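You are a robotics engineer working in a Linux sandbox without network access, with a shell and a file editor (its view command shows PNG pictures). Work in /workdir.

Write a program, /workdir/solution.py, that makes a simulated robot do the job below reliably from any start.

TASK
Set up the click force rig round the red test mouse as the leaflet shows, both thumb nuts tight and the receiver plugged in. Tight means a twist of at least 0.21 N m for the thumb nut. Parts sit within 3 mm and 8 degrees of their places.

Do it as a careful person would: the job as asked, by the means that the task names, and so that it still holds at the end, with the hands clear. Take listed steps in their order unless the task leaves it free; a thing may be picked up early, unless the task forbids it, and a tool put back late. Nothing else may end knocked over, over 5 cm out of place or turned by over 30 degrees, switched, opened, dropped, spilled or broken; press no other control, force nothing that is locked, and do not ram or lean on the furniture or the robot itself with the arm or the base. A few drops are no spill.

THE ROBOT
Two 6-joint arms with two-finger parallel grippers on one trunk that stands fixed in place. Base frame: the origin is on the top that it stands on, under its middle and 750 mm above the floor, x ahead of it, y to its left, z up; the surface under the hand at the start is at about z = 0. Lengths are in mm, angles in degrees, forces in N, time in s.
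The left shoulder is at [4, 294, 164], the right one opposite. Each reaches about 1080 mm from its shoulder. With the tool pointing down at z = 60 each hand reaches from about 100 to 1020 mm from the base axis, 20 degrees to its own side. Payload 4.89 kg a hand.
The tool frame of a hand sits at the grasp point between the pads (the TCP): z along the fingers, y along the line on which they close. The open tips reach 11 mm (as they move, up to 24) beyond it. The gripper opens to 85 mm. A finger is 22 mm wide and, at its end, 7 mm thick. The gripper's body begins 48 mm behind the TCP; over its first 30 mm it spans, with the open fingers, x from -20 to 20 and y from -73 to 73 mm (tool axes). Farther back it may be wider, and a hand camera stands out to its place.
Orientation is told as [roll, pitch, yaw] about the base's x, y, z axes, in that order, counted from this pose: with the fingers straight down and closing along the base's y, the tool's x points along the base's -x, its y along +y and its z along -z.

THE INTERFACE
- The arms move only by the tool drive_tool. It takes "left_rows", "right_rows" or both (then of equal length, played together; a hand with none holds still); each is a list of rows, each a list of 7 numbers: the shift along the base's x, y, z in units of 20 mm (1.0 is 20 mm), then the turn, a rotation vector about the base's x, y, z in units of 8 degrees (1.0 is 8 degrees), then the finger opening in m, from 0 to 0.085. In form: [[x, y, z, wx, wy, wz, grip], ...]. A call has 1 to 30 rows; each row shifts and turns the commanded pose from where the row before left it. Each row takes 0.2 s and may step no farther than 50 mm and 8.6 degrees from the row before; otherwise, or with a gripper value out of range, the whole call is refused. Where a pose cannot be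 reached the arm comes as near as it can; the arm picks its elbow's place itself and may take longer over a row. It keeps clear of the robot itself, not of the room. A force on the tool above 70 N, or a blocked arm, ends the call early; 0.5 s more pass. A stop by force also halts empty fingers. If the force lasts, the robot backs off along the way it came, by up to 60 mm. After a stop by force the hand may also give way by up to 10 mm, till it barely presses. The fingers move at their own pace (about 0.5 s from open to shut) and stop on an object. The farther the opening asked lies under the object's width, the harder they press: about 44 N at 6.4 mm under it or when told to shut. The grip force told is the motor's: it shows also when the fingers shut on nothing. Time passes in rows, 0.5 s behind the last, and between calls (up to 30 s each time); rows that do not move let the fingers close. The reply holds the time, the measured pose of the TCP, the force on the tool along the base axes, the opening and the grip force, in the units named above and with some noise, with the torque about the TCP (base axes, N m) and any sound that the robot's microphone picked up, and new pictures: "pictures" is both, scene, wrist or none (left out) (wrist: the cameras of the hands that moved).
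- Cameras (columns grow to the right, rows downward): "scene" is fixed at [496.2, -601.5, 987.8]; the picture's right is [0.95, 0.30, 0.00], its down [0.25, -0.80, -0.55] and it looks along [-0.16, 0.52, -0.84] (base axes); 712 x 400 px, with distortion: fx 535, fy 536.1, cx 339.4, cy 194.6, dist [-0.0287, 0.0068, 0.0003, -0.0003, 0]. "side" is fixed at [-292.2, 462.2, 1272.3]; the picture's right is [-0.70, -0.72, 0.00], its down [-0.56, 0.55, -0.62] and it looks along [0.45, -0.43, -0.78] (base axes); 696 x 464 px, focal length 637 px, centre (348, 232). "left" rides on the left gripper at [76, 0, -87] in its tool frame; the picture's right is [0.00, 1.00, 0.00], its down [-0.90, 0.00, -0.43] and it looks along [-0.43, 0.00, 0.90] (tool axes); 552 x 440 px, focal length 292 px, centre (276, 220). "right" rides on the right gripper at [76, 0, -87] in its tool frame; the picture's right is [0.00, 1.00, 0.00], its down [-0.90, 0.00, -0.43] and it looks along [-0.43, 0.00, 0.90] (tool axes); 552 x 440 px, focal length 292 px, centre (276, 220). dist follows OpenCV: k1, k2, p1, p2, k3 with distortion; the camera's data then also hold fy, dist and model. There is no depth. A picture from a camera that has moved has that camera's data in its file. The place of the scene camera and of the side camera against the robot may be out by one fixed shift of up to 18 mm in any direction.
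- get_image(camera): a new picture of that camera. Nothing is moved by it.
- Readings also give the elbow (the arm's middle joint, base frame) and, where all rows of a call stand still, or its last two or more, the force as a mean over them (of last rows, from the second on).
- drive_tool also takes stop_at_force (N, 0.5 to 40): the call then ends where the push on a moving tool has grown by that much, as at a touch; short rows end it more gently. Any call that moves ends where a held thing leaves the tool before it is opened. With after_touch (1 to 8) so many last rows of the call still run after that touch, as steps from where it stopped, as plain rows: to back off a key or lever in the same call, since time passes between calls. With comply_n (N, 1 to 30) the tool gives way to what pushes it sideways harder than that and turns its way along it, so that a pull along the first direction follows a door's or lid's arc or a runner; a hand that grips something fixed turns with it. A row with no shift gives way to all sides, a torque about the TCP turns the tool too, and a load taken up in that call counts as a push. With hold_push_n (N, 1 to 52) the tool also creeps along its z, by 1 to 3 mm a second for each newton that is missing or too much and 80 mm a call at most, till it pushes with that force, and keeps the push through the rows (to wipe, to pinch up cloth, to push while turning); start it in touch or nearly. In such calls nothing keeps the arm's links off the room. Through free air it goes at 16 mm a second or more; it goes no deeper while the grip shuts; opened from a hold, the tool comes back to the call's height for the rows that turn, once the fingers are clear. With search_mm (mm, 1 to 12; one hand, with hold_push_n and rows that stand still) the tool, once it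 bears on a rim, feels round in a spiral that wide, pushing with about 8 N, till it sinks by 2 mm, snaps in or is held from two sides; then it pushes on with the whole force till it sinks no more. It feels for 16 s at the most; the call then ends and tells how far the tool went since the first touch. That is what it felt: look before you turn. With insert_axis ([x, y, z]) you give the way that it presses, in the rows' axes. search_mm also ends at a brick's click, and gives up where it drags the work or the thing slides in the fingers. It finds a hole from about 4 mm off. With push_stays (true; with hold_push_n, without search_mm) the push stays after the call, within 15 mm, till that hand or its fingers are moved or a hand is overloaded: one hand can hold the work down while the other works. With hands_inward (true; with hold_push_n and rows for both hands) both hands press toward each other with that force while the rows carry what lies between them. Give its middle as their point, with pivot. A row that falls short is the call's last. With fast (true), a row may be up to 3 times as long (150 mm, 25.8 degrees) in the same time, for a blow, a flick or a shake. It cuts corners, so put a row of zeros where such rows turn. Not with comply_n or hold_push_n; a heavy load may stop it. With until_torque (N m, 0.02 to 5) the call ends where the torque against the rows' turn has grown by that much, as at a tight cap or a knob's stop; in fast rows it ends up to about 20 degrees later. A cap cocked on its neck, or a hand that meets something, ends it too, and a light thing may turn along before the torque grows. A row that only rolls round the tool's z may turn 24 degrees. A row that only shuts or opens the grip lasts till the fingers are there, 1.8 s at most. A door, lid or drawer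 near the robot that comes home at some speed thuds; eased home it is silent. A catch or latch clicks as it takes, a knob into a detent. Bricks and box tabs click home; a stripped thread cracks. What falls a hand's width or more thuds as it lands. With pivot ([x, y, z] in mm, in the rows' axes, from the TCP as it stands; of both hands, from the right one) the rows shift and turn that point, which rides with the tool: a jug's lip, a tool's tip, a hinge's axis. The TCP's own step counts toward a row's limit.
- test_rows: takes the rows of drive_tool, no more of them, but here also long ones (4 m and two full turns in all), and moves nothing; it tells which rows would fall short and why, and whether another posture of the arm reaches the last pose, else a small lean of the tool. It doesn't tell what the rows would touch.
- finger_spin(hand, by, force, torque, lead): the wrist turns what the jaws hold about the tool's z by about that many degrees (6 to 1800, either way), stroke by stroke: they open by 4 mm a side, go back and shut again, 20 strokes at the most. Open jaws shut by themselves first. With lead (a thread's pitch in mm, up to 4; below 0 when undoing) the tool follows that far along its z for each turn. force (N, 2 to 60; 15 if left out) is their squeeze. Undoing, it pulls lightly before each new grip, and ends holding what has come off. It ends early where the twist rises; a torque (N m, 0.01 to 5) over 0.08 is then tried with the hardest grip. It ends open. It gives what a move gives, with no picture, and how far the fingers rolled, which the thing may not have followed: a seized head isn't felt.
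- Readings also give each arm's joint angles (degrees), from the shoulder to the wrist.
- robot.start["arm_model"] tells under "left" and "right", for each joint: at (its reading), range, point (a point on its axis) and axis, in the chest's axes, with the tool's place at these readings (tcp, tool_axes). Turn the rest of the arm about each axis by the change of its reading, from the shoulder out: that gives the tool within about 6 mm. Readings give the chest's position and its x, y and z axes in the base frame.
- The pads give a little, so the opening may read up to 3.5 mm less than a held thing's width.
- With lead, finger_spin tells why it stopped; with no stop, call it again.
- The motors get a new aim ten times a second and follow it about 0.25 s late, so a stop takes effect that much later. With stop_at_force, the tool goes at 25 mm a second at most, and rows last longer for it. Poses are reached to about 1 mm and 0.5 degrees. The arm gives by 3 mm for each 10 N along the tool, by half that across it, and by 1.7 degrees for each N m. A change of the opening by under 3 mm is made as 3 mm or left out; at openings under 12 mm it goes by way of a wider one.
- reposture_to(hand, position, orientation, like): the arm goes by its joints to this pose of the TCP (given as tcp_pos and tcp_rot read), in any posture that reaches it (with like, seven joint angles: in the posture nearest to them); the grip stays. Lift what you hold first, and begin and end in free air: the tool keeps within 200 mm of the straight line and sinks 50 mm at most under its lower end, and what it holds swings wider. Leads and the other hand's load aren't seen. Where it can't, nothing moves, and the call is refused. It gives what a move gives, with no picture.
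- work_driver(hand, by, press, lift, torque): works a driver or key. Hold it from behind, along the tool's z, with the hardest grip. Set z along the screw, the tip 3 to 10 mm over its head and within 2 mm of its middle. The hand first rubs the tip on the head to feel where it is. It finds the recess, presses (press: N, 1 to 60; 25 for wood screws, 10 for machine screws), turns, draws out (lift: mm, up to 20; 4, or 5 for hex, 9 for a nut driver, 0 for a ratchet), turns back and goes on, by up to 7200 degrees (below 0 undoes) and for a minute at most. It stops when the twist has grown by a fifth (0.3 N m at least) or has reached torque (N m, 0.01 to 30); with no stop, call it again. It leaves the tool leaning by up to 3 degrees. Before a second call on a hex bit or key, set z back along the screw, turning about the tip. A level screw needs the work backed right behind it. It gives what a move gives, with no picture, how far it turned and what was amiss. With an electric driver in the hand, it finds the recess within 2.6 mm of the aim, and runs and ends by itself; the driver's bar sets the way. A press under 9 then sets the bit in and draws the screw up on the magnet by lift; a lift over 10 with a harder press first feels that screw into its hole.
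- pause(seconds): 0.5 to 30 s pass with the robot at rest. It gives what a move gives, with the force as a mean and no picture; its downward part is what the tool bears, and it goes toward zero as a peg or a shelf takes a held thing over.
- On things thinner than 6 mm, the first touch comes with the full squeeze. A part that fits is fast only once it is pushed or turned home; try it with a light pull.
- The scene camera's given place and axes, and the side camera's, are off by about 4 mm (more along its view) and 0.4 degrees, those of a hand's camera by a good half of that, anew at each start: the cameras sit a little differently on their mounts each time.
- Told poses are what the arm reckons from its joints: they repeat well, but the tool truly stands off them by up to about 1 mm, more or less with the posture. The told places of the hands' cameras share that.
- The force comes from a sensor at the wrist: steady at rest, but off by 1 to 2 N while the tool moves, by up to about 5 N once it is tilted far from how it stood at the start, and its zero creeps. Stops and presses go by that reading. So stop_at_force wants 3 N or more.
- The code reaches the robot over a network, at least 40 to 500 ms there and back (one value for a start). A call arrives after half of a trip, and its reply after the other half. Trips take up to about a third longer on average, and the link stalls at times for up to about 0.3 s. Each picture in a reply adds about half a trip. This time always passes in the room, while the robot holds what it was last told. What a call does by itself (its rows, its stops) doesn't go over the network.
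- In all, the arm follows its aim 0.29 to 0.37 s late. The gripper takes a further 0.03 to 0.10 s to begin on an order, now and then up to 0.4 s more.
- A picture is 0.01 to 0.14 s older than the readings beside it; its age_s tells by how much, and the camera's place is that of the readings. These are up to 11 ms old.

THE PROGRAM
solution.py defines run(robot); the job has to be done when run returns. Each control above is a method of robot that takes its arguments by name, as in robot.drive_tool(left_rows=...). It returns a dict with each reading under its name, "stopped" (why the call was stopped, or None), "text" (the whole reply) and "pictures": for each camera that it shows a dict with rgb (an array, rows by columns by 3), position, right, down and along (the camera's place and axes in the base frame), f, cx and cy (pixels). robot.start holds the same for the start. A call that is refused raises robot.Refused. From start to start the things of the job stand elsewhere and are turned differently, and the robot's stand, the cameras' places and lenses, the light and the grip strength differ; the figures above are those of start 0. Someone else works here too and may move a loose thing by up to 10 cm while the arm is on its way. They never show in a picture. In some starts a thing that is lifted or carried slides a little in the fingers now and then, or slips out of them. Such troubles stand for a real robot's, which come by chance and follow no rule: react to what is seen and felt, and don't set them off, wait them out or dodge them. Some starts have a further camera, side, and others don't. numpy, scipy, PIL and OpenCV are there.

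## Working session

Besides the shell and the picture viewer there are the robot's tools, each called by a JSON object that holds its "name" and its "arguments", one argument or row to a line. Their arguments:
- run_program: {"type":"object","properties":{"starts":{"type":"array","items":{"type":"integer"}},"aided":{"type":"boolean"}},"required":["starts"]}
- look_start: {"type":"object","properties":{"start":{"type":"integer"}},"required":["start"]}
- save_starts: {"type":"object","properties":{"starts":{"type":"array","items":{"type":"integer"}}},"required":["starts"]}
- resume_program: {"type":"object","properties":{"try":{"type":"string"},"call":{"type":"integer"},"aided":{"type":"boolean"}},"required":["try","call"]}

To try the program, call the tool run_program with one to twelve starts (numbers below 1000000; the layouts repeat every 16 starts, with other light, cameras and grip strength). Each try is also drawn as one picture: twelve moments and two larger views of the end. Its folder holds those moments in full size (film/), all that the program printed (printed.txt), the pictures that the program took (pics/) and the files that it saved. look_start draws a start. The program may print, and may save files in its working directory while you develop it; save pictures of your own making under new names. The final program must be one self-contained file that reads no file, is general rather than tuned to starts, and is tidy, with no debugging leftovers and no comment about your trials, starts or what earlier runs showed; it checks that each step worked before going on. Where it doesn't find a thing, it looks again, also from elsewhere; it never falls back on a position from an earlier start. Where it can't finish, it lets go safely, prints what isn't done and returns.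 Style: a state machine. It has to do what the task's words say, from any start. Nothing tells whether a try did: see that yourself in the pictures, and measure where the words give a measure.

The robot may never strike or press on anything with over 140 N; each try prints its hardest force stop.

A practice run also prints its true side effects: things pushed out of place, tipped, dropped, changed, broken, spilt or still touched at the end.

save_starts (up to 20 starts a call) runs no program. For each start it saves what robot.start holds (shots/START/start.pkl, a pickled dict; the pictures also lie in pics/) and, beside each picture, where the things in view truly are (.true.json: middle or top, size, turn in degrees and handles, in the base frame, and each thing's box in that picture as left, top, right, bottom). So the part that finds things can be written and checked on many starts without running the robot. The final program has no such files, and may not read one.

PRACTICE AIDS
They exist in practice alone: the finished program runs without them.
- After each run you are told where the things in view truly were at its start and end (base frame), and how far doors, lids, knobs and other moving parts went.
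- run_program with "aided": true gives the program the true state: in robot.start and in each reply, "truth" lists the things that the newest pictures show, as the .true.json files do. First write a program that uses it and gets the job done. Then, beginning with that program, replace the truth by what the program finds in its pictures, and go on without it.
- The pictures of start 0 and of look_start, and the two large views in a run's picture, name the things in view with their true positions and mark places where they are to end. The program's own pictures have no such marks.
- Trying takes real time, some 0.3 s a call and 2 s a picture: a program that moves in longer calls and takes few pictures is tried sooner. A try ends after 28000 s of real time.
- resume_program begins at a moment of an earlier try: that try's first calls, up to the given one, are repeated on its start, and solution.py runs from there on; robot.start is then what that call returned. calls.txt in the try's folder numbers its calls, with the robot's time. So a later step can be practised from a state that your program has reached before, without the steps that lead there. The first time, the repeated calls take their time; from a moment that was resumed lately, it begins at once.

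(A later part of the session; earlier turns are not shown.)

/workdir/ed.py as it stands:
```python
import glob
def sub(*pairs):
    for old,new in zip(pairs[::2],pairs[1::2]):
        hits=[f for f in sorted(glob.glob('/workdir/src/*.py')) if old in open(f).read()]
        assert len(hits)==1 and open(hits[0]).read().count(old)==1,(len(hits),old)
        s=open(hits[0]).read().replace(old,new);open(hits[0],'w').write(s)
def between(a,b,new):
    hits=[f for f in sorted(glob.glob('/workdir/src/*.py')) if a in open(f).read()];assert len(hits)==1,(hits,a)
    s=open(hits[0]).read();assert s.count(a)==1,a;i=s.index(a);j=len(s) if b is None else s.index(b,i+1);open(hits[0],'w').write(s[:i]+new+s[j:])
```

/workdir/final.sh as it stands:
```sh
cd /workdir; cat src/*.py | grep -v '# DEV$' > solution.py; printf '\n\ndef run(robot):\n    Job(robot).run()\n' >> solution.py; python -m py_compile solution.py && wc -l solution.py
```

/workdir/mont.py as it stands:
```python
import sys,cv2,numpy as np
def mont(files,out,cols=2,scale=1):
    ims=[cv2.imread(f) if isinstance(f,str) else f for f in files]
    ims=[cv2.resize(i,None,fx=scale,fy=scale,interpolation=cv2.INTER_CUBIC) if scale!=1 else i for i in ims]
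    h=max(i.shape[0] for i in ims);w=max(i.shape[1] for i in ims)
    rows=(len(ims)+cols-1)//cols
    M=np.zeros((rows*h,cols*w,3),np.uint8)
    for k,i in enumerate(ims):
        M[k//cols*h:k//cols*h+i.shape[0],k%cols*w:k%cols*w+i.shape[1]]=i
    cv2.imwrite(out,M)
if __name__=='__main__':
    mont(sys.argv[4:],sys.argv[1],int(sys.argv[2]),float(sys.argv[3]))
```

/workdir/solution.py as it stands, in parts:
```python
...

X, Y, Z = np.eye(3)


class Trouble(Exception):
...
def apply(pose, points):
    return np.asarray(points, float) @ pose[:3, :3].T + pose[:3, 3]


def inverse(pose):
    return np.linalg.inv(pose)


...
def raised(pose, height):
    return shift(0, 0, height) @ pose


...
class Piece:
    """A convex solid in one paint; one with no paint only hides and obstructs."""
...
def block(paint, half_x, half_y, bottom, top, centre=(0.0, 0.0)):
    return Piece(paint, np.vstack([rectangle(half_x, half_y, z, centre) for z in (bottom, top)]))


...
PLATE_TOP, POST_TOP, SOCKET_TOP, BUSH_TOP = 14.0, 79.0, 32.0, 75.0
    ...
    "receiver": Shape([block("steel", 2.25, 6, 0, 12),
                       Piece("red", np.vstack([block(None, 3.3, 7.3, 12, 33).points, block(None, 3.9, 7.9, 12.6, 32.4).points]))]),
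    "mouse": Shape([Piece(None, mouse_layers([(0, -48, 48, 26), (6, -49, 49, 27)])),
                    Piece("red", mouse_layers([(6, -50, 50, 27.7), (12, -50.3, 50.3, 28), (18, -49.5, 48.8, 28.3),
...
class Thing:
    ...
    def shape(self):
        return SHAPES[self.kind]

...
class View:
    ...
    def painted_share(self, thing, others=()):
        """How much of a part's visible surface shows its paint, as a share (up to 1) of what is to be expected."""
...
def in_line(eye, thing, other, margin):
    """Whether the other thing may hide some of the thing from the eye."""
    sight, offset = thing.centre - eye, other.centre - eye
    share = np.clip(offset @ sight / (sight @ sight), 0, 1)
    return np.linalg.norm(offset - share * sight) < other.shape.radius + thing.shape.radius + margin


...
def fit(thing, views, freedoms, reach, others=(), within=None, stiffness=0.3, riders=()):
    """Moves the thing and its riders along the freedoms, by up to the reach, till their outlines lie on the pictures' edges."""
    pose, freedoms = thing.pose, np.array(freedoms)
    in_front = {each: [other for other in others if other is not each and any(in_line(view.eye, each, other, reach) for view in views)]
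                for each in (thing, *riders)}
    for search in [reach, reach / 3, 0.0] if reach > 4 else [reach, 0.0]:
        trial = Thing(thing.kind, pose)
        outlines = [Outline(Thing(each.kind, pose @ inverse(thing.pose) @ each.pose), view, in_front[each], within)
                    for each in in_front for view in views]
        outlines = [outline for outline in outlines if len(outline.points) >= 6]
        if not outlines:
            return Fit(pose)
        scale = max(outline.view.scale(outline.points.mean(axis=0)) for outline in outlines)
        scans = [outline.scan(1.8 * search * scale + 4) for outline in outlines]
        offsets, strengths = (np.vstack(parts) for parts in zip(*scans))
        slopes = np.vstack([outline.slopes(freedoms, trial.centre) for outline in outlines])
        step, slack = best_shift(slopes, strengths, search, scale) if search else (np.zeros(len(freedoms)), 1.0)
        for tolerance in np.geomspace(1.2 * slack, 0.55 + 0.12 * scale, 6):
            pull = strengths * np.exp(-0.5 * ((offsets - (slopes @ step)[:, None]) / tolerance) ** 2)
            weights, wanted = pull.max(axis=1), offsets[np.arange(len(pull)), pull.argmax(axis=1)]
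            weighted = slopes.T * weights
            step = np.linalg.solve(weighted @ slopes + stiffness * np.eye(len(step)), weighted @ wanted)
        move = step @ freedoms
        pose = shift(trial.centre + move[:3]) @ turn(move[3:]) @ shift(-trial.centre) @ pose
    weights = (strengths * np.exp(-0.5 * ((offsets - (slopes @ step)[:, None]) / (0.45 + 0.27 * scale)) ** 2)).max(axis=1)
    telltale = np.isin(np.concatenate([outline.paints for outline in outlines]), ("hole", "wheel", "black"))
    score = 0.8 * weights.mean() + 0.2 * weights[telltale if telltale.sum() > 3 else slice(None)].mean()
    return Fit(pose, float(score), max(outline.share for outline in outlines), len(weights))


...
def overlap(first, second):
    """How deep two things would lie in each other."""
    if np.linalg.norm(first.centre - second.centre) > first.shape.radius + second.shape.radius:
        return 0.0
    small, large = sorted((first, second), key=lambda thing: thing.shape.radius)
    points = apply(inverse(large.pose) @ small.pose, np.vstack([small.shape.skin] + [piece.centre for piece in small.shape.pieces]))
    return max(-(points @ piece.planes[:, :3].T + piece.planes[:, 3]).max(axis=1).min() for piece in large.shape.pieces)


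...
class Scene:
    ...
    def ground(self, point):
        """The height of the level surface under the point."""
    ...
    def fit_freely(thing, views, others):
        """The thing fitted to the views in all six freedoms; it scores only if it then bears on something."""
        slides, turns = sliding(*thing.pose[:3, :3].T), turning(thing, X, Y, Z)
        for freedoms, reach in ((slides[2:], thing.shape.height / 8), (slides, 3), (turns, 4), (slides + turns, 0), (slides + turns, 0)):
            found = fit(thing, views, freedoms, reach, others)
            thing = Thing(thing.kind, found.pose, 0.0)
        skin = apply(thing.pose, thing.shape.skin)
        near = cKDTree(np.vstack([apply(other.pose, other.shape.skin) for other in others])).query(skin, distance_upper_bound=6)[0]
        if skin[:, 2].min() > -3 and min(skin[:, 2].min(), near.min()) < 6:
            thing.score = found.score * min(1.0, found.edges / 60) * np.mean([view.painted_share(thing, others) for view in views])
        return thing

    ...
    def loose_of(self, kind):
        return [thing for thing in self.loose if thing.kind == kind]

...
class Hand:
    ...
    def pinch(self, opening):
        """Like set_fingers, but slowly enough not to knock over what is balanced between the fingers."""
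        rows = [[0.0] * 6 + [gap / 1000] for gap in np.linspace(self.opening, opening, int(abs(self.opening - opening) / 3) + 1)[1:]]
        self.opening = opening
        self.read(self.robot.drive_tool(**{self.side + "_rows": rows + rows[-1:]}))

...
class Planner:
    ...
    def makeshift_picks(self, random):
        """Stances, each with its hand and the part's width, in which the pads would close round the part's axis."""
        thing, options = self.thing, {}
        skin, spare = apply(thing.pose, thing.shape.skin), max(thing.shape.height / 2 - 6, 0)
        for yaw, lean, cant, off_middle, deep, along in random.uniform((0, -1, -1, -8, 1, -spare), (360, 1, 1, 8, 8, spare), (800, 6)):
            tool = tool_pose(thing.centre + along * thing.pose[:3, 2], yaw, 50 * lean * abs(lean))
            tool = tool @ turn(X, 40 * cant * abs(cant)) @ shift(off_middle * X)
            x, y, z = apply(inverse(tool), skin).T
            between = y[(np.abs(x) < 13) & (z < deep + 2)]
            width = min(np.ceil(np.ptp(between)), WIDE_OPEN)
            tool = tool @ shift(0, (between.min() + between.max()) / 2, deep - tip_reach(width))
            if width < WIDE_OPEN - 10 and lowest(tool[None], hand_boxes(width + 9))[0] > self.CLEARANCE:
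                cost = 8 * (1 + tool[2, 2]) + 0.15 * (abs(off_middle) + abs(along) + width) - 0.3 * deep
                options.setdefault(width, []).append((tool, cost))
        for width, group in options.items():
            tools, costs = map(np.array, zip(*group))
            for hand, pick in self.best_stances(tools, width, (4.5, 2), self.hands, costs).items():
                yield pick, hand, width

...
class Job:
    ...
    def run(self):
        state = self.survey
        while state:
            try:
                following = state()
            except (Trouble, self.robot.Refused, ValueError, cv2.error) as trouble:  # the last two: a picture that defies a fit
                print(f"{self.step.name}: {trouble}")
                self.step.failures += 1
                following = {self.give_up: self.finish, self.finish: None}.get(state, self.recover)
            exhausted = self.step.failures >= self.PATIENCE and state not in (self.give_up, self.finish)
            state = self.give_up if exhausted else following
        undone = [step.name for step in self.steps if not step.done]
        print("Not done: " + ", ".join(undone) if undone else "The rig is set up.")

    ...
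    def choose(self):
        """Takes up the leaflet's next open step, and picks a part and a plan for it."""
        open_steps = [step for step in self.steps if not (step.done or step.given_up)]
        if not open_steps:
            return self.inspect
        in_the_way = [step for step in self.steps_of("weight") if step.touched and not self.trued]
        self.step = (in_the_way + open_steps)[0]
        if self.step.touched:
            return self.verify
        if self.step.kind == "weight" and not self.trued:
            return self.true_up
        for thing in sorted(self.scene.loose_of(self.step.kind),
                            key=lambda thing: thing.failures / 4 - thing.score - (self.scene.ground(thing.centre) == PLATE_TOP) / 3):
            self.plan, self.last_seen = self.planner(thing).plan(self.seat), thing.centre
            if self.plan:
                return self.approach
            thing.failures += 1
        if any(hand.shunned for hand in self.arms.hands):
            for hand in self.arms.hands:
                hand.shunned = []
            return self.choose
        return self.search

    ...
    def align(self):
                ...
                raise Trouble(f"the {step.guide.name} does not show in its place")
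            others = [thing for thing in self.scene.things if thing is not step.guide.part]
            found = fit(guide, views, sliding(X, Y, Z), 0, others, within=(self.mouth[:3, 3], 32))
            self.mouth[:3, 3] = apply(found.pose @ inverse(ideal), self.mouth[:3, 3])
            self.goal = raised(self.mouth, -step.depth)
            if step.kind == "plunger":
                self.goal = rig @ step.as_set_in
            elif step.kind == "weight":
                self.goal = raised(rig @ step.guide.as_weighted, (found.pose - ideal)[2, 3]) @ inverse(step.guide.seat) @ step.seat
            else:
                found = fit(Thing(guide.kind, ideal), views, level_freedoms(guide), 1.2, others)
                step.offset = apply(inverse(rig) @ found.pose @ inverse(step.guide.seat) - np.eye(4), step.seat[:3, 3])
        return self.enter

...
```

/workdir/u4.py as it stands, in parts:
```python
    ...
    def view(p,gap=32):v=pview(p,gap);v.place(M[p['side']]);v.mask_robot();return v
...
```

```bash
cd /workdir && grep -h " spin" runs/043*/notes.txt | cut -c1-330 | sed -n '1,4p'; grep -h " spin" runs/04[23]*/notes.txt | grep -o "rose to[^;]*;[^;]*" | sed -E 's/[0-9]+ degrees/N/' | sort | uniq -c | head; python - <<'E'
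from ed import *
sub('''Piece("red", np.vstack([block(None, 3.3, 7.3, 12, 33).points, block(None, 3.9, 7.9, 12.6, 32.4).points]))]),''',
'''Piece("red", np.vstack([block(None, 3.3, 7.3, 12, 33).points,
                                               block(None, 3.9, 7.9, 12.6, 32.4).points]))]),''',
'''[other for other in others if other is not each and any(in_line(view.eye, each, other, reach) for view in views)]''',
'''[other for other in others
                       if other is not each and any(in_line(view.eye, each, other, reach) for view in views)]''',
'''    points = apply(inverse(large.pose) @ small.pose, np.vstack([small.shape.skin] + [piece.centre for piece in small.shape.pieces]))
''','''    points = np.vstack([small.shape.skin] + [piece.centre for piece in small.shape.pieces])
    points = apply(inverse(large.pose) @ small.pose, points)
''',
'''        for freedoms, reach in ((slides[2:], thing.shape.height / 8), (slides, 3), (turns, 4), (slides + turns, 0), (slides + turns, 0)):''',
'''        for freedoms, reach in ((slides[2:], thing.shape.height / 8), (slides, 3), (turns, 4),
                                (slides + turns, 0), (slides + turns, 0)):''',
'''        near = cKDTree(np.vstack([apply(other.pose, other.shape.skin) for other in others])).query(skin, distance_upper_bound=6)[0]
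''','''        supports = cKDTree(np.vstack([apply(other.pose, other.shape.skin) for other in others]))
        near = supports.query(skin, distance_upper_bound=6)[0]
''',
'''            thing.score = found.score * min(1.0, found.edges / 60) * np.mean([view.painted_share(thing, others) for view in views])
''','''            painted = np.mean([view.painted_share(thing, others) for view in views])
            thing.score = found.score * min(1.0, found.edges / 60) * painted
''',
'''        rows = [[0.0] * 6 + [gap / 1000] for gap in np.linspace(self.opening, opening, int(abs(self.opening - opening) / 3) + 1)[1:]]
''','''        gaps = np.linspace(self.opening, opening, int(abs(self.opening - opening) / 3) + 1)[1:]
        rows = [[0.0] * 6 + [gap / 1000] for gap in gaps]
''',
'''        for yaw, lean, cant, off_middle, deep, along in random.uniform((0, -1, -1, -8, 1, -spare), (360, 1, 1, 8, 8, spare), (800, 6)):
''','''        draws = random.uniform((0, -1, -1, -8, 1, -spare), (360, 1, 1, 8, 8, spare), (800, 6))
        for yaw, lean, cant, off_middle, deep, along in draws:
''',
'''        for thing in sorted(self.scene.loose_of(self.step.kind),
                            key=lambda thing: thing.failures / 4 - thing.score - (self.scene.ground(thing.centre) == PLATE_TOP) / 3):
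''','''        merits = {thing: thing.score - thing.failures / 4 + (self.scene.ground(thing.centre) == PLATE_TOP) / 3
                  for thing in self.scene.loose_of(self.step.kind)}
        for thing in sorted(merits, key=merits.get, reverse=True):
''',
'''                self.goal = raised(rig @ step.guide.as_weighted, (found.pose - ideal)[2, 3]) @ inverse(step.guide.seat) @ step.seat
''','''                plunger = raised(rig @ step.guide.as_weighted, (found.pose - ideal)[2, 3])
                self.goal = plunger @ inverse(step.guide.seat) @ step.seat
''',
'''            except (Trouble, self.robot.Refused, ValueError, cv2.error) as trouble:  # the last two: a picture that defies a fit
''','''            except (Trouble, self.robot.Refused, *FIT_ERRORS) as trouble:
''',
'''X, Y, Z = np.eye(3)
''','''X, Y, Z = np.eye(3)
FIT_ERRORS = (ValueError, cv2.error)  # what a fit may raise on a picture that shows too little
''')
E
sh final.sh; cp solution.py clean_b44.py; cp -r src src_b44
```

```text
291  spin [384.8 197.7  96.6] 44.9 fingers rolled: 980.0 strokes: 6
292  spin [384.7 197.4  92.8] 44.9 fingers rolled: 900.0 strokes: 6
293  spin [385.  197.5  91.9] 44.9 fingers rolled: 314.0 strokes: 4 stopped: the twist at the wrist rose to the torque asked for
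341  spin [384.9  42.2  99.1] 44.9 fingers rolled: 1070.0 strokes: 7
2394 solution.py
```

{"name": "run_program", "arguments": {
  "starts": [3200,3201,3202,3203,3204,3205,3206,3207,3208,3209,3210,3211]
}}

```text
start 3200: the program ran to its end; ended at 1256 s after 566 calls; force stops 0; side effects: none; picture: runs/044_start3200/film.png
truly, at the start (base frame, mm): locating pin middle [357.0, 187.0, 14.0], turned -51.0 degrees; locating pin middle [359.0, 269.0, 14.0], turned 97.0 degrees; locating pin middle [357.0, 119.0, 14.0], turned -136.0 degrees; red test mouse middle [416.0, 35.0, 16.0], turned -90.0 degrees; guide bridge middle [409.0, -414.0, 6.0], turned -148.0 degrees; spacer middle [108.0, 45.0, 20.0], turned 165.0 degrees; guide bush middle [342.0, 316.0, 10.0], turned -45.0 degrees; plunger middle [135.0, -60.0, 8.0], turned 147.0 degrees; ring weight middle [170.0, -155.0, 9.0], turned 152.0 degrees; spacer middle [202.0, 45.0, 20.0], turned 65.0 degrees; guide bush middle [233.0, -100.0, 10.0], turned -131.0 degrees; plunger middle [360.0, -282.0, 8.0], turned 119.0 degrees; ring weight middle [283.0, -317.0, 9.0], turned -82.0 degrees; red receiver middle [260.0, -238.0, 26.0], turned -89.0 degrees; thumb nut middle [244.0, -46.0, 8.0], turned 11.0 degrees; thumb nut middle [176.0, -224.0, 8.0], turned -106.0 degrees
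truly, at the end (base frame, mm): locating pin middle [402.0, -156.0, 19.0], turned -96.0 degrees; locating pin middle [312.0, -102.0, 19.0], turned 96.0 degrees; locating pin middle [402.0, -103.0, 19.0], turned -151.0 degrees; locating pin middle [313.0, -158.0, 19.0], turned -77.0 degrees; red test mouse middle [357.0, -129.0, 30.0], turned -90.0 degrees; guide bridge middle [384.0, -130.0, 60.0], turned -90.0 degrees; spacer middle [385.0, -52.0, 34.0], turned 164.0 degrees; guide bush middle [385.0, -115.0, 65.0], turned -43.0 degrees; plunger middle [385.0, -145.0, 74.0], turned 141.0 degrees; ring weight middle [386.0, -146.0, 93.0], turned 158.0 degrees; spacer middle [385.0, -208.0, 34.0], turned 64.0 degrees; guide bush middle [385.0, -145.0, 65.0], turned -175.0 degrees; plunger middle [385.0, -114.0, 74.0], turned 36.0 degrees; ring weight middle [385.0, -114.0, 93.0], turned -4.0 degrees; red receiver middle [322.0, -208.0, 38.0], turned -90.0 degrees; thumb nut middle [385.0, -208.0, 73.0], turned -24.0 degrees
bush 2: the fingers did not close on the part
The rig is set up.

start 3201: the program ran to its end; ended at 1427 s after 568 calls; force stops 0; side effects: none; picture: runs/044_start3201/film.png
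truly, at the start (base frame, mm): locating pin middle [542.0, 189.0, 14.0], turned 64.0 degrees; locating pin middle [488.0, 369.0, 14.0], turned 83.0 degrees; locating pin middle [349.0, 163.0, 14.0], turned -44.0 degrees; locating pin middle [481.0, 8.0, 14.0], turned -85.0 degrees; red test mouse middle [401.0, 69.0, 16.0], turned -68.0 degrees; guide bridge middle [167.0, -419.0, 6.0], turned -70.0 degrees; spacer middle [599.0, 223.0, 20.0], turned 47.0 degrees; guide bush middle [323.0, 331.0, 10.0], turned 91.0 degrees; plunger middle [191.0, 231.0, 8.0], turned -74.0 degrees; ring weight middle [284.0, -414.0, 9.0], turned -106.0 degrees; spacer middle [290.0, 285.0, 20.0], turned -98.0 degrees; guide bush middle [227.0, -22.0, 10.0], turned 123.0 degrees; plunger middle [157.0, -41.0, 8.0], turned -177.0 degrees; ring weight middle [185.0, -221.0, 9.0], turned -4.0 degrees; red receiver middle [292.0, -229.0, 26.0], turned -72.0 degrees; thumb nut middle [386.0, -314.0, 8.0], turned 83.0 degrees
truly, at the end (base frame, mm): locating pin middle [312.0, -108.0, 19.0], turned -70.0 degrees; locating pin middle [402.0, -106.0, 19.0], turned 38.0 degrees; locating pin middle [312.0, -52.0, 19.0], turned -44.0 degrees; locating pin middle [402.0, -54.0, 19.0], turned -101.0 degrees; red test mouse middle [357.0, -80.0, 30.0], turned -90.0 degrees; guide bridge middle [384.0, -80.0, 60.0], turned 90.0 degrees; guide bush middle [385.0, -65.0, 65.0], turned 90.0 degrees; plunger middle [385.0, -96.0, 74.0], turned -141.0 degrees; ring weight middle [385.0, -96.0, 93.0], turned -136.0 degrees; spacer middle [385.0, -2.0, 34.0], turned -98.0 degrees; guide bush middle [385.0, -95.0, 65.0], turned -157.0 degrees; plunger middle [385.0, -64.0, 74.0], turned 114.0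 degrees; ring weight middle [385.0, -65.0, 93.0], turned -7.0 degrees; red receiver middle [322.0, -158.0, 38.0], turned -90.0 degrees; thumb nut middle [385.0, -158.0, 73.0], turned 53.0 degrees; thumb nut middle [385.0, -2.0, 73.0], turned -156.0 degrees
bridge: the left arm stopped on its way: stopped in row 2 (left hand): the held thing left the tool
The rig is set up.

start 3202: the program ran to its end; ended at 1441 s after 572 calls; force stops 0; side effects: none; picture: runs/044_start3202/film.png
truly, at the start (base frame, mm): locating pin middle [49.0, 215.0, 14.0], turned -43.0 degrees; locating pin middle [398.0, 358.0, 14.0], turned -57.0 degrees; locating pin middle [98.0, 129.0, 14.0], turned -65.0 degrees; locating pin middle [323.0, 255.0, 14.0], turned 157.0 degrees; red test mouse middle [412.0, 187.0, 16.0], turned 2.0 degrees; guide bridge middle [506.0, -399.0, 6.0], turned 67.0 degrees; spacer middle [427.0, -1.0, 20.0], turned -135.0 degrees; guide bush middle [218.0, 107.0, 10.0], turned 19.0 degrees; plunger middle [157.0, 62.0, 8.0], turned -164.0 degrees; ring weight middle [320.0, -201.0, 9.0], turned 108.0 degrees; spacer middle [307.0, 93.0, 20.0], turned -117.0 degrees; guide bush middle [235.0, 361.0, 10.0], turned -173.0 degrees; plunger middle [523.0, 277.0, 8.0], turned -66.0 degrees; ring weight middle [145.0, -9.0, 9.0], turned 11.0 degrees; red receiver middle [193.0, -165.0, 26.0], turned -74.0 degrees; thumb nut middle [184.0, -339.0, 8.0], turned -76.0 degrees
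truly, at the end (base frame, mm): locating pin middle [262.0, -58.0, 19.0], turned -43.0 degrees; locating pin middle [352.0, -4.0, 19.0], turned -72.0 degrees; locating pin middle [263.0, -2.0, 19.0], turned -66.0 degrees; locating pin middle [351.0, -57.0, 19.0], turned 112.0 degrees; red test mouse middle [307.0, -30.0, 30.0], turned -90.0 degrees; guide bridge middle [334.0, -30.0, 60.0], turned 90.0 degrees; spacer middle [335.0, 48.0, 34.0], turned -135.0 degrees; guide bush middle [335.0, -45.0, 65.0], turned 22.0 degrees; plunger middle [336.0, -14.0, 74.0], turned 113.0 degrees; ring weight middle [336.0, -14.0, 93.0], turned 127.0 degrees; spacer middle [335.0, -108.0, 34.0], turned -116.0 degrees; guide bush middle [335.0, -15.0, 65.0], turned -170.0 degrees; plunger middle [336.0, -46.0, 74.0], turned -171.0 degrees; ring weight middle [336.0, -46.0, 93.0], turned 43.0 degrees; red receiver middle [272.0, -108.0, 38.0], turned -90.0 degrees; thumb nut middle [335.0, 48.0, 73.0], turned 25.0 degrees
The rig is set up.

start 3203: the program ran to its end; ended at 1385 s after 644 calls; force stops 0; side effects: none; picture: runs/044_start3203/film.png
truly, at the start (base frame, mm): locating pin middle [441.0, 106.0, 14.0], turned -110.0 degrees; locating pin middle [423.0, 313.0, 14.0], turned 7.0 degrees; locating pin middle [141.0, 76.0, 14.0], turned -21.0 degrees; locating pin middle [131.0, 214.0, 14.0], turned 89.0 degrees; red test mouse middle [363.0, 68.0, 16.0], turned 82.0 degrees; guide bridge middle [424.0, -275.0, 6.0], turned -79.0 degrees; spacer middle [145.0, 167.0, 20.0], turned -1.0 degrees; guide bush middle [158.0, 249.0, 10.0], turned 37.0 degrees; plunger middle [70.0, 151.0, 8.0], turned 32.0 degrees; ring weight middle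 [255.0, -424.0, 9.0], turned 77.0 degrees; spacer middle [378.0, 158.0, 20.0], turned -152.0 degrees; guide bush middle [268.0, 337.0, 10.0], turned 81.0 degrees; plunger middle [167.0, -146.0, 8.0], turned -53.0 degrees; ring weight middle [362.0, -314.0, 9.0], turned -75.0 degrees; red receiver middle [278.0, -293.0, 26.0], turned -73.0 degrees; thumb nut middle [507.0, -312.0, 8.0], turned 109.0 degrees
truly, at the end (base frame, mm): locating pin middle [352.0, -106.0, 19.0], turned -155.0 degrees; locating pin middle [351.0, -54.0, 19.0], turned -8.0 degrees; locating pin middle [262.0, -52.0, 19.0], turned -20.0 degrees; locating pin middle [262.0, -108.0, 19.0], turned 89.0 degrees; red test mouse middle [307.0, -79.0, 30.0], turned -90.0 degrees; guide bridge middle [334.0, -80.0, 60.0], turned -90.0 degrees; spacer middle [335.0, -158.0, 34.0], turned -2.0 degrees; guide bush middle [335.0, -65.0, 65.0], turned 28.0 degrees; plunger middle [336.0, -64.0, 74.0], turned 51.0 degrees; ring weight middle [336.0, -96.0, 93.0], turned 48.0 degrees; spacer middle [335.0, -2.0, 34.0], turned -156.0 degrees; guide bush middle [335.0, -95.0, 65.0], turned 14.0 degrees; plunger middle [335.0, -96.0, 74.0], turned 159.0 degrees; ring weight middle [336.0, -64.0, 93.0], turned 9.0 degrees; red receiver middle [272.0, -158.0, 38.0], turned -90.0 degrees; thumb nut middle [335.0, -2.0, 73.0], turned 88.0 degrees
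bush 2: the fingers did not close on the part
plunger 1: the part does not go in
plunger 1: the part does not go in
The rig is set up.

start 3204: the program ran to its end; ended at 1703 s after 665 calls; force stops 0; side effects: none; picture: runs/044_start3204/film.png
truly, at the start (base frame, mm): locating pin middle [152.0, -21.0, 14.0], turned 67.0 degrees; locating pin middle [480.0, 52.0, 14.0], turned -12.0 degrees; locating pin middle [381.0, 160.0, 14.0], turned 86.0 degrees; locating pin middle [472.0, -115.0, 14.0], turned -132.0 degrees; red test mouse middle [564.0, 242.0, 16.0], turned 88.0 degrees; guide bridge middle [472.0, -268.0, 6.0], turned 91.0 degrees; spacer middle [147.0, 275.0, 20.0], turned 139.0 degrees; guide bush middle [169.0, 66.0, 10.0], turned -162.0 degrees; plunger middle [437.0, 122.0, 8.0], turned -80.0 degrees; ring weight middle [575.0, -382.0, 9.0], turned -80.0 degrees; spacer middle [402.0, 200.0, 20.0], turned 118.0 degrees; guide bush middle [207.0, -85.0, 10.0], turned 180.0 degrees; plunger middle [337.0, 326.0, 8.0], turned 100.0 degrees; ring weight middle [357.0, -402.0, 9.0], turned 141.0 degrees; red receiver middle [340.0, -246.0, 26.0], turned -65.0 degrees; thumb nut middle [202.0, -139.0, 8.0], turned 77.0 degrees
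truly, at the end (base frame, mm): locating pin middle [313.0, -108.0, 19.0], turned 68.0 degrees; locating pin middle [401.0, -53.0, 19.0], turned -27.0 degrees; locating pin middle [312.0, -52.0, 19.0], turned 86.0 degrees; locating pin middle [402.0, -106.0, 19.0], turned -176.0 degrees; red test mouse middle [357.0, -80.0, 30.0], turned -90.0 degrees; guide bridge middle [384.0, -80.0, 60.0], turned 90.0 degrees; guide bush middle [385.0, -65.0, 65.0], turned -158.0 degrees; plunger middle [386.0, -96.0, 75.0], turned 160.0 degrees; ring weight middle [386.0, -64.0, 93.0], turned 10.0 degrees; spacer middle [385.0, -2.0, 34.0], turned 113.0 degrees; guide bush middle [385.0, -95.0, 65.0], turned 158.0 degrees; plunger middle [386.0, -64.0, 74.0], turned 36.0 degrees; ring weight middle [387.0, -96.0, 93.0], turned 99.0 degrees; red receiver middle [322.0, -158.0, 38.0], turned -89.0 degrees; thumb nut middle [385.0, -158.0, 73.0], turned 54.0 degrees; thumb nut middle [385.0, -2.0, 73.0], turned -168.0 degrees
The rig is set up.

start 3205: the program ran to its end; ended at 1640 s after 687 calls; force stops 0; side effects: none; picture: runs/044_start3205/film.png
truly, at the start (base frame, mm): locating pin middle [459.0, 212.0, 14.0], turned -9.0 degrees; locating pin middle [353.0, 72.0, 14.0], turned 105.0 degrees; locating pin middle [253.0, -25.0, 14.0], turned -175.0 degrees; locating pin middle [191.0, -2.0, 14.0], turned 80.0 degrees; red test mouse middle [425.0, 117.0, 16.0], turned -155.0 degrees; guide bridge middle [442.0, -373.0, 6.0], turned -146.0 degrees; spacer middle [399.0, 273.0, 20.0], turned 37.0 degrees; guide bush middle [400.0, 210.0, 10.0], turned -55.0 degrees; plunger middle [365.0, 346.0, 8.0], turned 49.0 degrees; ring weight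 middle [210.0, -367.0, 9.0], turned 138.0 degrees; spacer middle [112.0, 44.0, 20.0], turned 170.0 degrees; guide bush middle [205.0, 136.0, 10.0], turned -2.0 degrees; plunger middle [248.0, -137.0, 8.0], turned 55.0 degrees; ring weight middle [288.0, -311.0, 9.0], turned -147.0 degrees; red receiver middle [206.0, -219.0, 26.0], turned -95.0 degrees; thumb nut middle [427.0, -261.0, 8.0], turned 117.0 degrees
truly, at the end (base frame, mm): locating pin middle [402.0, -53.0, 19.0], turned -24.0 degrees; locating pin middle [312.0, -108.0, 19.0], turned 46.0 degrees; locating pin middle [312.0, -52.0, 19.0], turned -174.0 degrees; locating pin middle [402.0, -106.0, 19.0], turned 50.0 degrees; red test mouse middle [357.0, -80.0, 30.0], turned -89.0 degrees; guide bridge middle [384.0, -79.0, 60.0], turned -90.0 degrees; spacer middle [385.0, -1.0, 34.0], turned 36.0 degrees; guide bush middle [385.0, -64.0, 65.0], turned -68.0 degrees; plunger middle [385.0, -64.0, 74.0], turned 36.0 degrees; ring weight middle [385.0, -64.0, 93.0], turned 157.0 degrees; guide bush middle [385.0, -95.0, 65.0], turned 64.0 degrees; plunger middle [385.0, -95.0, 74.0], turned 173.0 degrees; ring weight middle [385.0, -95.0, 93.0], turned -176.0 degrees; red receiver middle [322.0, -158.0, 38.0], turned -90.0 degrees; thumb nut middle [385.0, -2.0, 73.0], turned 88.0 degrees; thumb nut middle [385.0, -158.0, 73.0], turned 149.0 degrees
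mouse: the part does not come up: stopped in row 5 (left hand): the held thing left the tool
The rig is set up.

start 3206: the program ran to its end; ended at 1676 s after 816 calls; force stops 0; side effects: none; picture: runs/044_start3206/film.png
truly, at the start (base frame, mm): locating pin middle [190.0, 158.0, 14.0], turned -31.0 degrees; locating pin middle [43.0, 123.0, 14.0], turned 29.0 degrees; locating pin middle [390.0, 90.0, 14.0], turned 106.0 degrees; red test mouse middle [224.0, 452.0, 16.0], turned -127.0 degrees; guide bridge middle [354.0, -259.0, 6.0], turned -70.0 degrees; spacer middle [500.0, 266.0, 20.0], turned 178.0 degrees; guide bush middle [333.0, 208.0, 10.0], turned 139.0 degrees; plunger middle [127.0, 86.0, 8.0], turned -91.0 degrees; ring weight middle [-1.0, -75.0, 9.0], turned 112.0 degrees; spacer middle [368.0, 406.0, 20.0], turned 67.0 degrees; guide bush middle [155.0, 13.0, 10.0], turned 10.0 degrees; plunger middle [330.0, 299.0, 8.0], turned 169.0 degrees; ring weight middle [154.0, -102.0, 9.0], turned 155.0 degrees; red receiver middle [236.0, -214.0, 26.0], turned -61.0 degrees; thumb nut middle [79.0, -302.0, 8.0], turned -22.0 degrees; thumb nut middle [173.0, -295.0, 8.0], turned 107.0 degrees
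truly, at the end (base frame, mm): locating pin middle [301.0, -6.0, 19.0], turned -31.0 degrees; locating pin middle [212.0, 48.0, 19.0], turned -21.0 degrees; locating pin middle [212.0, -8.0, 19.0], turned 30.0 degrees; locating pin middle [301.0, 47.0, 19.0], turned 91.0 degrees; red test mouse middle [257.0, 20.0, 30.0], turned -90.0 degrees; guide bridge middle [284.0, 20.0, 60.0], turned -90.0 degrees; spacer middle [284.0, -58.0, 34.0], turned 11.0 degrees; guide bush middle [285.0, 5.0, 65.0], turned 109.0 degrees; plunger middle [286.0, 4.0, 74.0], turned -168.0 degrees; ring weight middle [286.0, 4.0, 93.0], turned 82.0 degrees; spacer middle [285.0, 98.0, 34.0], turned 68.0 degrees; guide bush middle [285.0, 36.0, 65.0], turned 158.0 degrees; plunger middle [285.0, 36.0, 74.0], turned 63.0 degrees; ring weight middle [285.0, 36.0, 93.0], turned 53.0 degrees; red receiver middle [222.0, -58.0, 38.0], turned -89.0 degrees; thumb nut middle [285.0, -58.0, 73.0], turned -46.0 degrees
weight 1: the right arm stopped on its way: stopped in row 8 (right hand): the held thing left the tool
The rig is set up.

start 3207: the program ran to its end; ended at 1394 s after 631 calls; force stops 0; side effects: none; picture: runs/044_start3207/film.png
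truly, at the start (base frame, mm): locating pin middle [191.0, 141.0, 14.0], turned -21.0 degrees; locating pin middle [218.0, 60.0, 14.0], turned 124.0 degrees; locating pin middle [479.0, -84.0, 14.0], turned -115.0 degrees; locating pin middle [101.0, 147.0, 14.0], turned -4.0 degrees; red test mouse middle [227.0, 344.0, 16.0], turned -120.0 degrees; guide bridge middle [566.0, -427.0, 6.0], turned 90.0 degrees; spacer middle [405.0, 108.0, 20.0], turned -14.0 degrees; guide bush middle [310.0, 44.0, 10.0], turned 53.0 degrees; plunger middle [392.0, 55.0, 8.0], turned -77.0 degrees; ring weight middle [254.0, -278.0, 9.0], turned -72.0 degrees; spacer middle [479.0, 106.0, 20.0], turned 84.0 degrees; guide bush middle [225.0, 11.0, 10.0], turned -126.0 degrees; plunger middle [120.0, 10.0, 8.0], turned 77.0 degrees; ring weight middle [422.0, -272.0, 9.0], turned -136.0 degrees; red receiver middle [244.0, -126.0, 26.0], turned -120.0 degrees; thumb nut middle [106.0, -275.0, 8.0], turned 65.0 degrees
truly, at the end (base frame, mm): locating pin middle [312.0, -52.0, 19.0], turned -13.0 degrees; locating pin middle [312.0, -108.0, 19.0], turned -4.0 degrees; red test mouse middle [357.0, -80.0, 30.0], turned -90.0 degrees; guide bridge middle [384.0, -80.0, 60.0], turned 90.0 degrees; spacer middle [386.0, -158.0, 34.0], turned -14.0 degrees; guide bush middle [385.0, -96.0, 65.0], turned 113.0 degrees; plunger middle [385.0, -96.0, 74.0], turned 161.0 degrees; ring weight middle [385.0, -64.0, 93.0], turned -99.0 degrees; spacer middle [384.0, -2.0, 34.0], turned 85.0 degrees; guide bush middle [385.0, -65.0, 65.0], turned -126.0 degrees; plunger middle [385.0, -64.0, 74.0], turned 95.0 degrees; ring weight middle [385.0, -96.0, 93.0], turned -46.0 degrees;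 red receiver middle [322.0, -158.0, 38.0], turned -90.0 degrees; thumb nut middle [385.0, -158.0, 73.0], turned 46.0 degrees; thumb nut middle [385.0, -2.0, 73.0], turned 73.0 degrees; white battery cover middle [410.0, -595.0, 15.0], turned -85.0 degrees
thumb nut 1: the fingers did not close on the part
plunger 2: the part does not come up: stopped in row 10 (left hand): the held thing left the tool
weight 1: the part does not come up: stopped in row 9 (left hand): the held thing left the tool
The rig is set up.

start 3208: the program ran to its end; ended at 1449 s after 609 calls; force stops 0; side effects: none; picture: runs/044_start3208/film.png
truly, at the start (base frame, mm): locating pin middle [173.0, 186.0, 14.0], turned 22.0 degrees; locating pin middle [371.0, 408.0, 14.0], turned 55.0 degrees; locating pin middle [388.0, 262.0, 14.0], turned 6.0 degrees; locating pin middle [216.0, 384.0, 14.0], turned -83.0 degrees; red test mouse middle [506.0, 401.0, 16.0], turned 98.0 degrees; guide bridge middle [518.0, -213.0, 6.0], turned 143.0 degrees; spacer middle [438.0, 518.0, 20.0], turned 114.0 degrees; guide bush middle [202.0, 485.0, 10.0], turned -57.0 degrees; plunger middle [463.0, 249.0, 8.0], turned -66.0 degrees; ring weight middle [269.0, 69.0, 9.0], turned -71.0 degrees; spacer middle [232.0, 152.0, 20.0], turned -14.0 degrees; guide bush middle [225.0, 224.0, 10.0], turned -125.0 degrees; plunger middle [452.0, 124.0, 8.0], turned 2.0 degrees; ring weight middle [347.0, -69.0, 9.0], turned -16.0 degrees; red receiver middle [251.0, -93.0, 26.0], turned -91.0 degrees; thumb nut middle [128.0, -253.0, 8.0], turned -82.0 degrees
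truly, at the end (base frame, mm): locating pin middle [402.0, 146.0, 19.0], turned 22.0 degrees; locating pin middle [313.0, 148.0, 19.0], turned 55.0 degrees; locating pin middle [312.0, 92.0, 19.0], turned 5.0 degrees; locating pin middle [401.0, 94.0, 19.0], turned 142.0 degrees; red test mouse middle [357.0, 120.0, 30.0], turned -90.0 degrees; guide bridge middle [384.0, 120.0, 60.0], turned 90.0 degrees; spacer middle [386.0, 42.0, 34.0], turned 115.0 degrees; guide bush middle [385.0, 135.0, 65.0], turned -56.0 degrees; plunger middle [385.0, 105.0, 75.0], turned 160.0 degrees; ring weight middle [385.0, 104.0, 93.0], turned 6.0 degrees; spacer middle [385.0, 198.0, 34.0], turned -12.0 degrees; guide bush middle [385.0, 105.0, 65.0], turned -97.0 degrees; plunger middle [386.0, 136.0, 74.0], turned 97.0 degrees; ring weight middle [386.0, 136.0, 93.0], turned -127.0 degrees; red receiver middle [322.0, 42.0, 38.0], turned -90.0 degrees; thumb nut middle [385.0, 42.0, 73.0], turned -105.0 degrees
The rig is set up.

start 3209: the program ran to its end; ended at 1339 s after 595 calls; force stops 0; side effects: none; picture: runs/044_start3209/film.png
truly, at the start (base frame, mm): locating pin middle [86.0, 126.0, 14.0], turned 5.0 degrees; locating pin middle [401.0, 314.0, 14.0], turned -11.0 degrees; locating pin middle [177.0, 95.0, 14.0], turned -54.0 degrees; locating pin middle [343.0, 299.0, 14.0], turned -33.0 degrees; red test mouse middle [363.0, 221.0, 16.0], turned -179.0 degrees; guide bridge middle [268.0, -298.0, 6.0], turned 15.0 degrees; spacer middle [283.0, 156.0, 20.0], turned -167.0 degrees; guide bush middle [227.0, 425.0, 10.0], turned -10.0 degrees; plunger middle [195.0, 51.0, 8.0], turned -69.0 degrees; ring weight middle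 [418.0, -4.0, 9.0], turned 86.0 degrees; spacer middle [268.0, 426.0, 20.0], turned 100.0 degrees; guide bush middle [13.0, 207.0, 10.0], turned -106.0 degrees; plunger middle [175.0, -46.0, 8.0], turned 77.0 degrees; ring weight middle [416.0, -232.0, 9.0], turned -97.0 degrees; red receiver middle [343.0, -138.0, 26.0], turned -83.0 degrees; thumb nut middle [209.0, -124.0, 8.0], turned -113.0 degrees
truly, at the end (base frame, mm): locating pin middle [262.0, 48.0, 19.0], turned 5.0 degrees; locating pin middle [262.0, -8.0, 19.0], turned -54.0 degrees; red test mouse middle [308.0, 20.0, 30.0], turned -90.0 degrees; guide bridge middle [334.0, 20.0, 60.0], turned -90.0 degrees; spacer middle [335.0, 98.0, 34.0], turned -165.0 degrees; plunger middle [335.0, 4.0, 75.0], turned 160.0 degrees; ring weight middle [336.0, 4.0, 93.0], turned 158.0 degrees; spacer middle [335.0, -58.0, 34.0], turned 100.0 degrees; guide bush middle [335.0, 5.0, 65.0], turned -157.0 degrees; plunger middle [336.0, 36.0, 74.0], turned 144.0 degrees; ring weight middle [336.0, 36.0, 93.0], turned -83.0 degrees; red receiver middle [272.0, -58.0, 38.0], turned -90.0 degrees; thumb nut middle [335.0, -58.0, 73.0], turned -140.0 degrees; thumb nut middle [335.0, 98.0, 73.0], turned -69.0 degrees; white button shell middle [361.0, -585.0, 15.0], turned -85.0 degrees; white battery cover middle [360.0, -495.0, 15.0], turned -85.0 degrees
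The rig is set up.

start 3210: the program ran to its end; ended at 2265 s after 1030 calls; force stops 0; side effects: none; picture: runs/044_start3210/film.png
truly, at the start (base frame, mm): locating pin middle [278.0, 329.0, 14.0], turned 101.0 degrees; locating pin middle [404.0, 111.0, 14.0], turned -102.0 degrees; locating pin middle [335.0, 352.0, 14.0], turned 99.0 degrees; locating pin middle [342.0, 106.0, 14.0], turned -165.0 degrees; red test mouse middle [160.0, -101.0, 16.0], turned 54.0 degrees; guide bridge middle [442.0, -371.0, 6.0], turned -77.0 degrees; spacer middle [444.0, 271.0, 20.0], turned -163.0 degrees; guide bush middle [171.0, 306.0, 10.0], turned 96.0 degrees; plunger middle [110.0, 138.0, 8.0], turned 3.0 degrees; ring weight middle [349.0, -323.0, 9.0], turned -161.0 degrees; spacer middle [206.0, 127.0, 20.0], turned 110.0 degrees; guide bush middle [229.0, -48.0, 10.0], turned -110.0 degrees; plunger middle [181.0, 20.0, 8.0], turned 25.0 degrees; ring weight middle [359.0, -433.0, 9.0], turned -112.0 degrees; red receiver middle [340.0, -250.0, 26.0], turned -68.0 degrees; thumb nut middle [595.0, -291.0, 8.0], turned -13.0 degrees
truly, at the end (base frame, mm): locating pin middle [401.0, -4.0, 19.0], turned 101.0 degrees; locating pin middle [402.0, -56.0, 19.0], turned -101.0 degrees; locating pin middle [312.0, -2.0, 19.0], turned 99.0 degrees; locating pin middle [312.0, -58.0, 19.0], turned -165.0 degrees; red test mouse middle [356.0, -30.0, 30.0], turned -90.0 degrees; guide bridge middle [384.0, -30.0, 60.0], turned 90.0 degrees; spacer middle [384.0, 48.0, 34.0], turned -160.0 degrees; guide bush middle [385.0, -15.0, 65.0], turned 81.0 degrees; plunger middle [386.0, -16.0, 74.0], turned 67.0 degrees; ring weight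 middle [385.0, -46.0, 93.0], turned -115.0 degrees; spacer middle [385.0, -108.0, 34.0], turned 111.0 degrees; guide bush middle [385.0, -46.0, 65.0], turned 63.0 degrees; plunger middle [385.0, -46.0, 74.0], turned 158.0 degrees; ring weight middle [387.0, -17.0, 93.0], turned -8.0 degrees; red receiver middle [322.0, -108.0, 38.0], turned -90.0 degrees; thumb nut middle [385.0, -108.0, 73.0], turned -36.0 degrees
bush 2: the part has slid in the fingers
The rig is set up.

start 3211: the program ran to its end; ended at 1601 s after 759 calls; force stops 0; side effects: none; picture: runs/044_start3211/film.png
truly, at the start (base frame, mm): locating pin middle [446.0, 403.0, 14.0], turned 94.0 degrees; locating pin middle [403.0, 300.0, 14.0], turned 141.0 degrees; locating pin middle [207.0, -196.0, 14.0], turned 140.0 degrees; locating pin middle [321.0, 198.0, 14.0], turned -47.0 degrees; red test mouse middle [129.0, 12.0, 16.0], turned -129.0 degrees; guide bridge middle [352.0, -187.0, 6.0], turned 174.0 degrees; spacer middle [321.0, 324.0, 20.0], turned 2.0 degrees; guide bush middle [217.0, 411.0, 10.0], turned 107.0 degrees; plunger middle [135.0, -125.0, 8.0], turned 73.0 degrees; ring weight middle [97.0, -69.0, 9.0], turned 174.0 degrees; spacer middle [264.0, 94.0, 20.0], turned -42.0 degrees; guide bush middle [101.0, 171.0, 10.0], turned 118.0 degrees; plunger middle [204.0, -95.0, 8.0], turned 143.0 degrees; ring weight middle [389.0, -319.0, 9.0], turned 67.0 degrees; red receiver middle [289.0, -258.0, 26.0], turned -74.0 degrees; thumb nut middle [355.0, -475.0, 8.0], turned -37.0 degrees
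truly, at the end (base frame, mm): locating pin middle [352.0, -57.0, 19.0], turned 49.0 degrees; locating pin middle [352.0, -4.0, 19.0], turned 125.0 degrees; locating pin middle [262.0, -58.0, 19.0], turned 140.0 degrees; locating pin middle [262.0, -2.0, 19.0], turned -47.0 degrees; red test mouse middle [307.0, -30.0, 30.0], turned -90.0 degrees; guide bridge middle [334.0, -30.0, 60.0], turned -90.0 degrees; spacer middle [335.0, 48.0, 34.0], turned -7.0 degrees; guide bush middle [335.0, -15.0, 65.0], turned 23.0 degrees; plunger middle [336.0, -15.0, 74.0], turned 54.0 degrees; ring weight middle [336.0, -15.0, 93.0], turned -173.0 degrees; spacer middle [335.0, -108.0, 34.0], turned -51.0 degrees; guide bush middle [335.0, -46.0, 65.0], turned 67.0 degrees; plunger middle [336.0, -46.0, 74.0], turned 160.0 degrees; ring weight middle [336.0, -45.0, 93.0], turned 157.0 degrees; red receiver middle [272.0, -108.0, 38.0], turned -90.0 degrees; thumb nut middle [335.0, -108.0, 73.0], turned -60.0 degrees
bridge: the part does not come up: stopped in row 7 (right hand): the held thing left the tool
bush 1: the right arm stopped on its way: stopped in row 23 (right hand): the held thing left the tool
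plunger 1: the part does not come up: stopped in row 10 (left hand): the held thing left the tool
The rig is set up.
```

```bash
cd /workdir && python - <<'E'
import glob,cv2,re
from mont import mont
ims=[]
for d in sorted(glob.glob('runs/044*')):
    f=sorted(glob.glob(d+'/pics/*.png'),key=lambda p:int(re.findall(r'(\d+)_\w+\.png',p.split('/')[-1])[0]))[-1]
    im=cv2.imread(f);cv2.putText(im,d[-4:],(5,25),0,.9,(0,255,255),2);ims.append(im[:400,40:520])
mont(ims,'v/end44.png',4,1)
E
```

```text
(no output)
```

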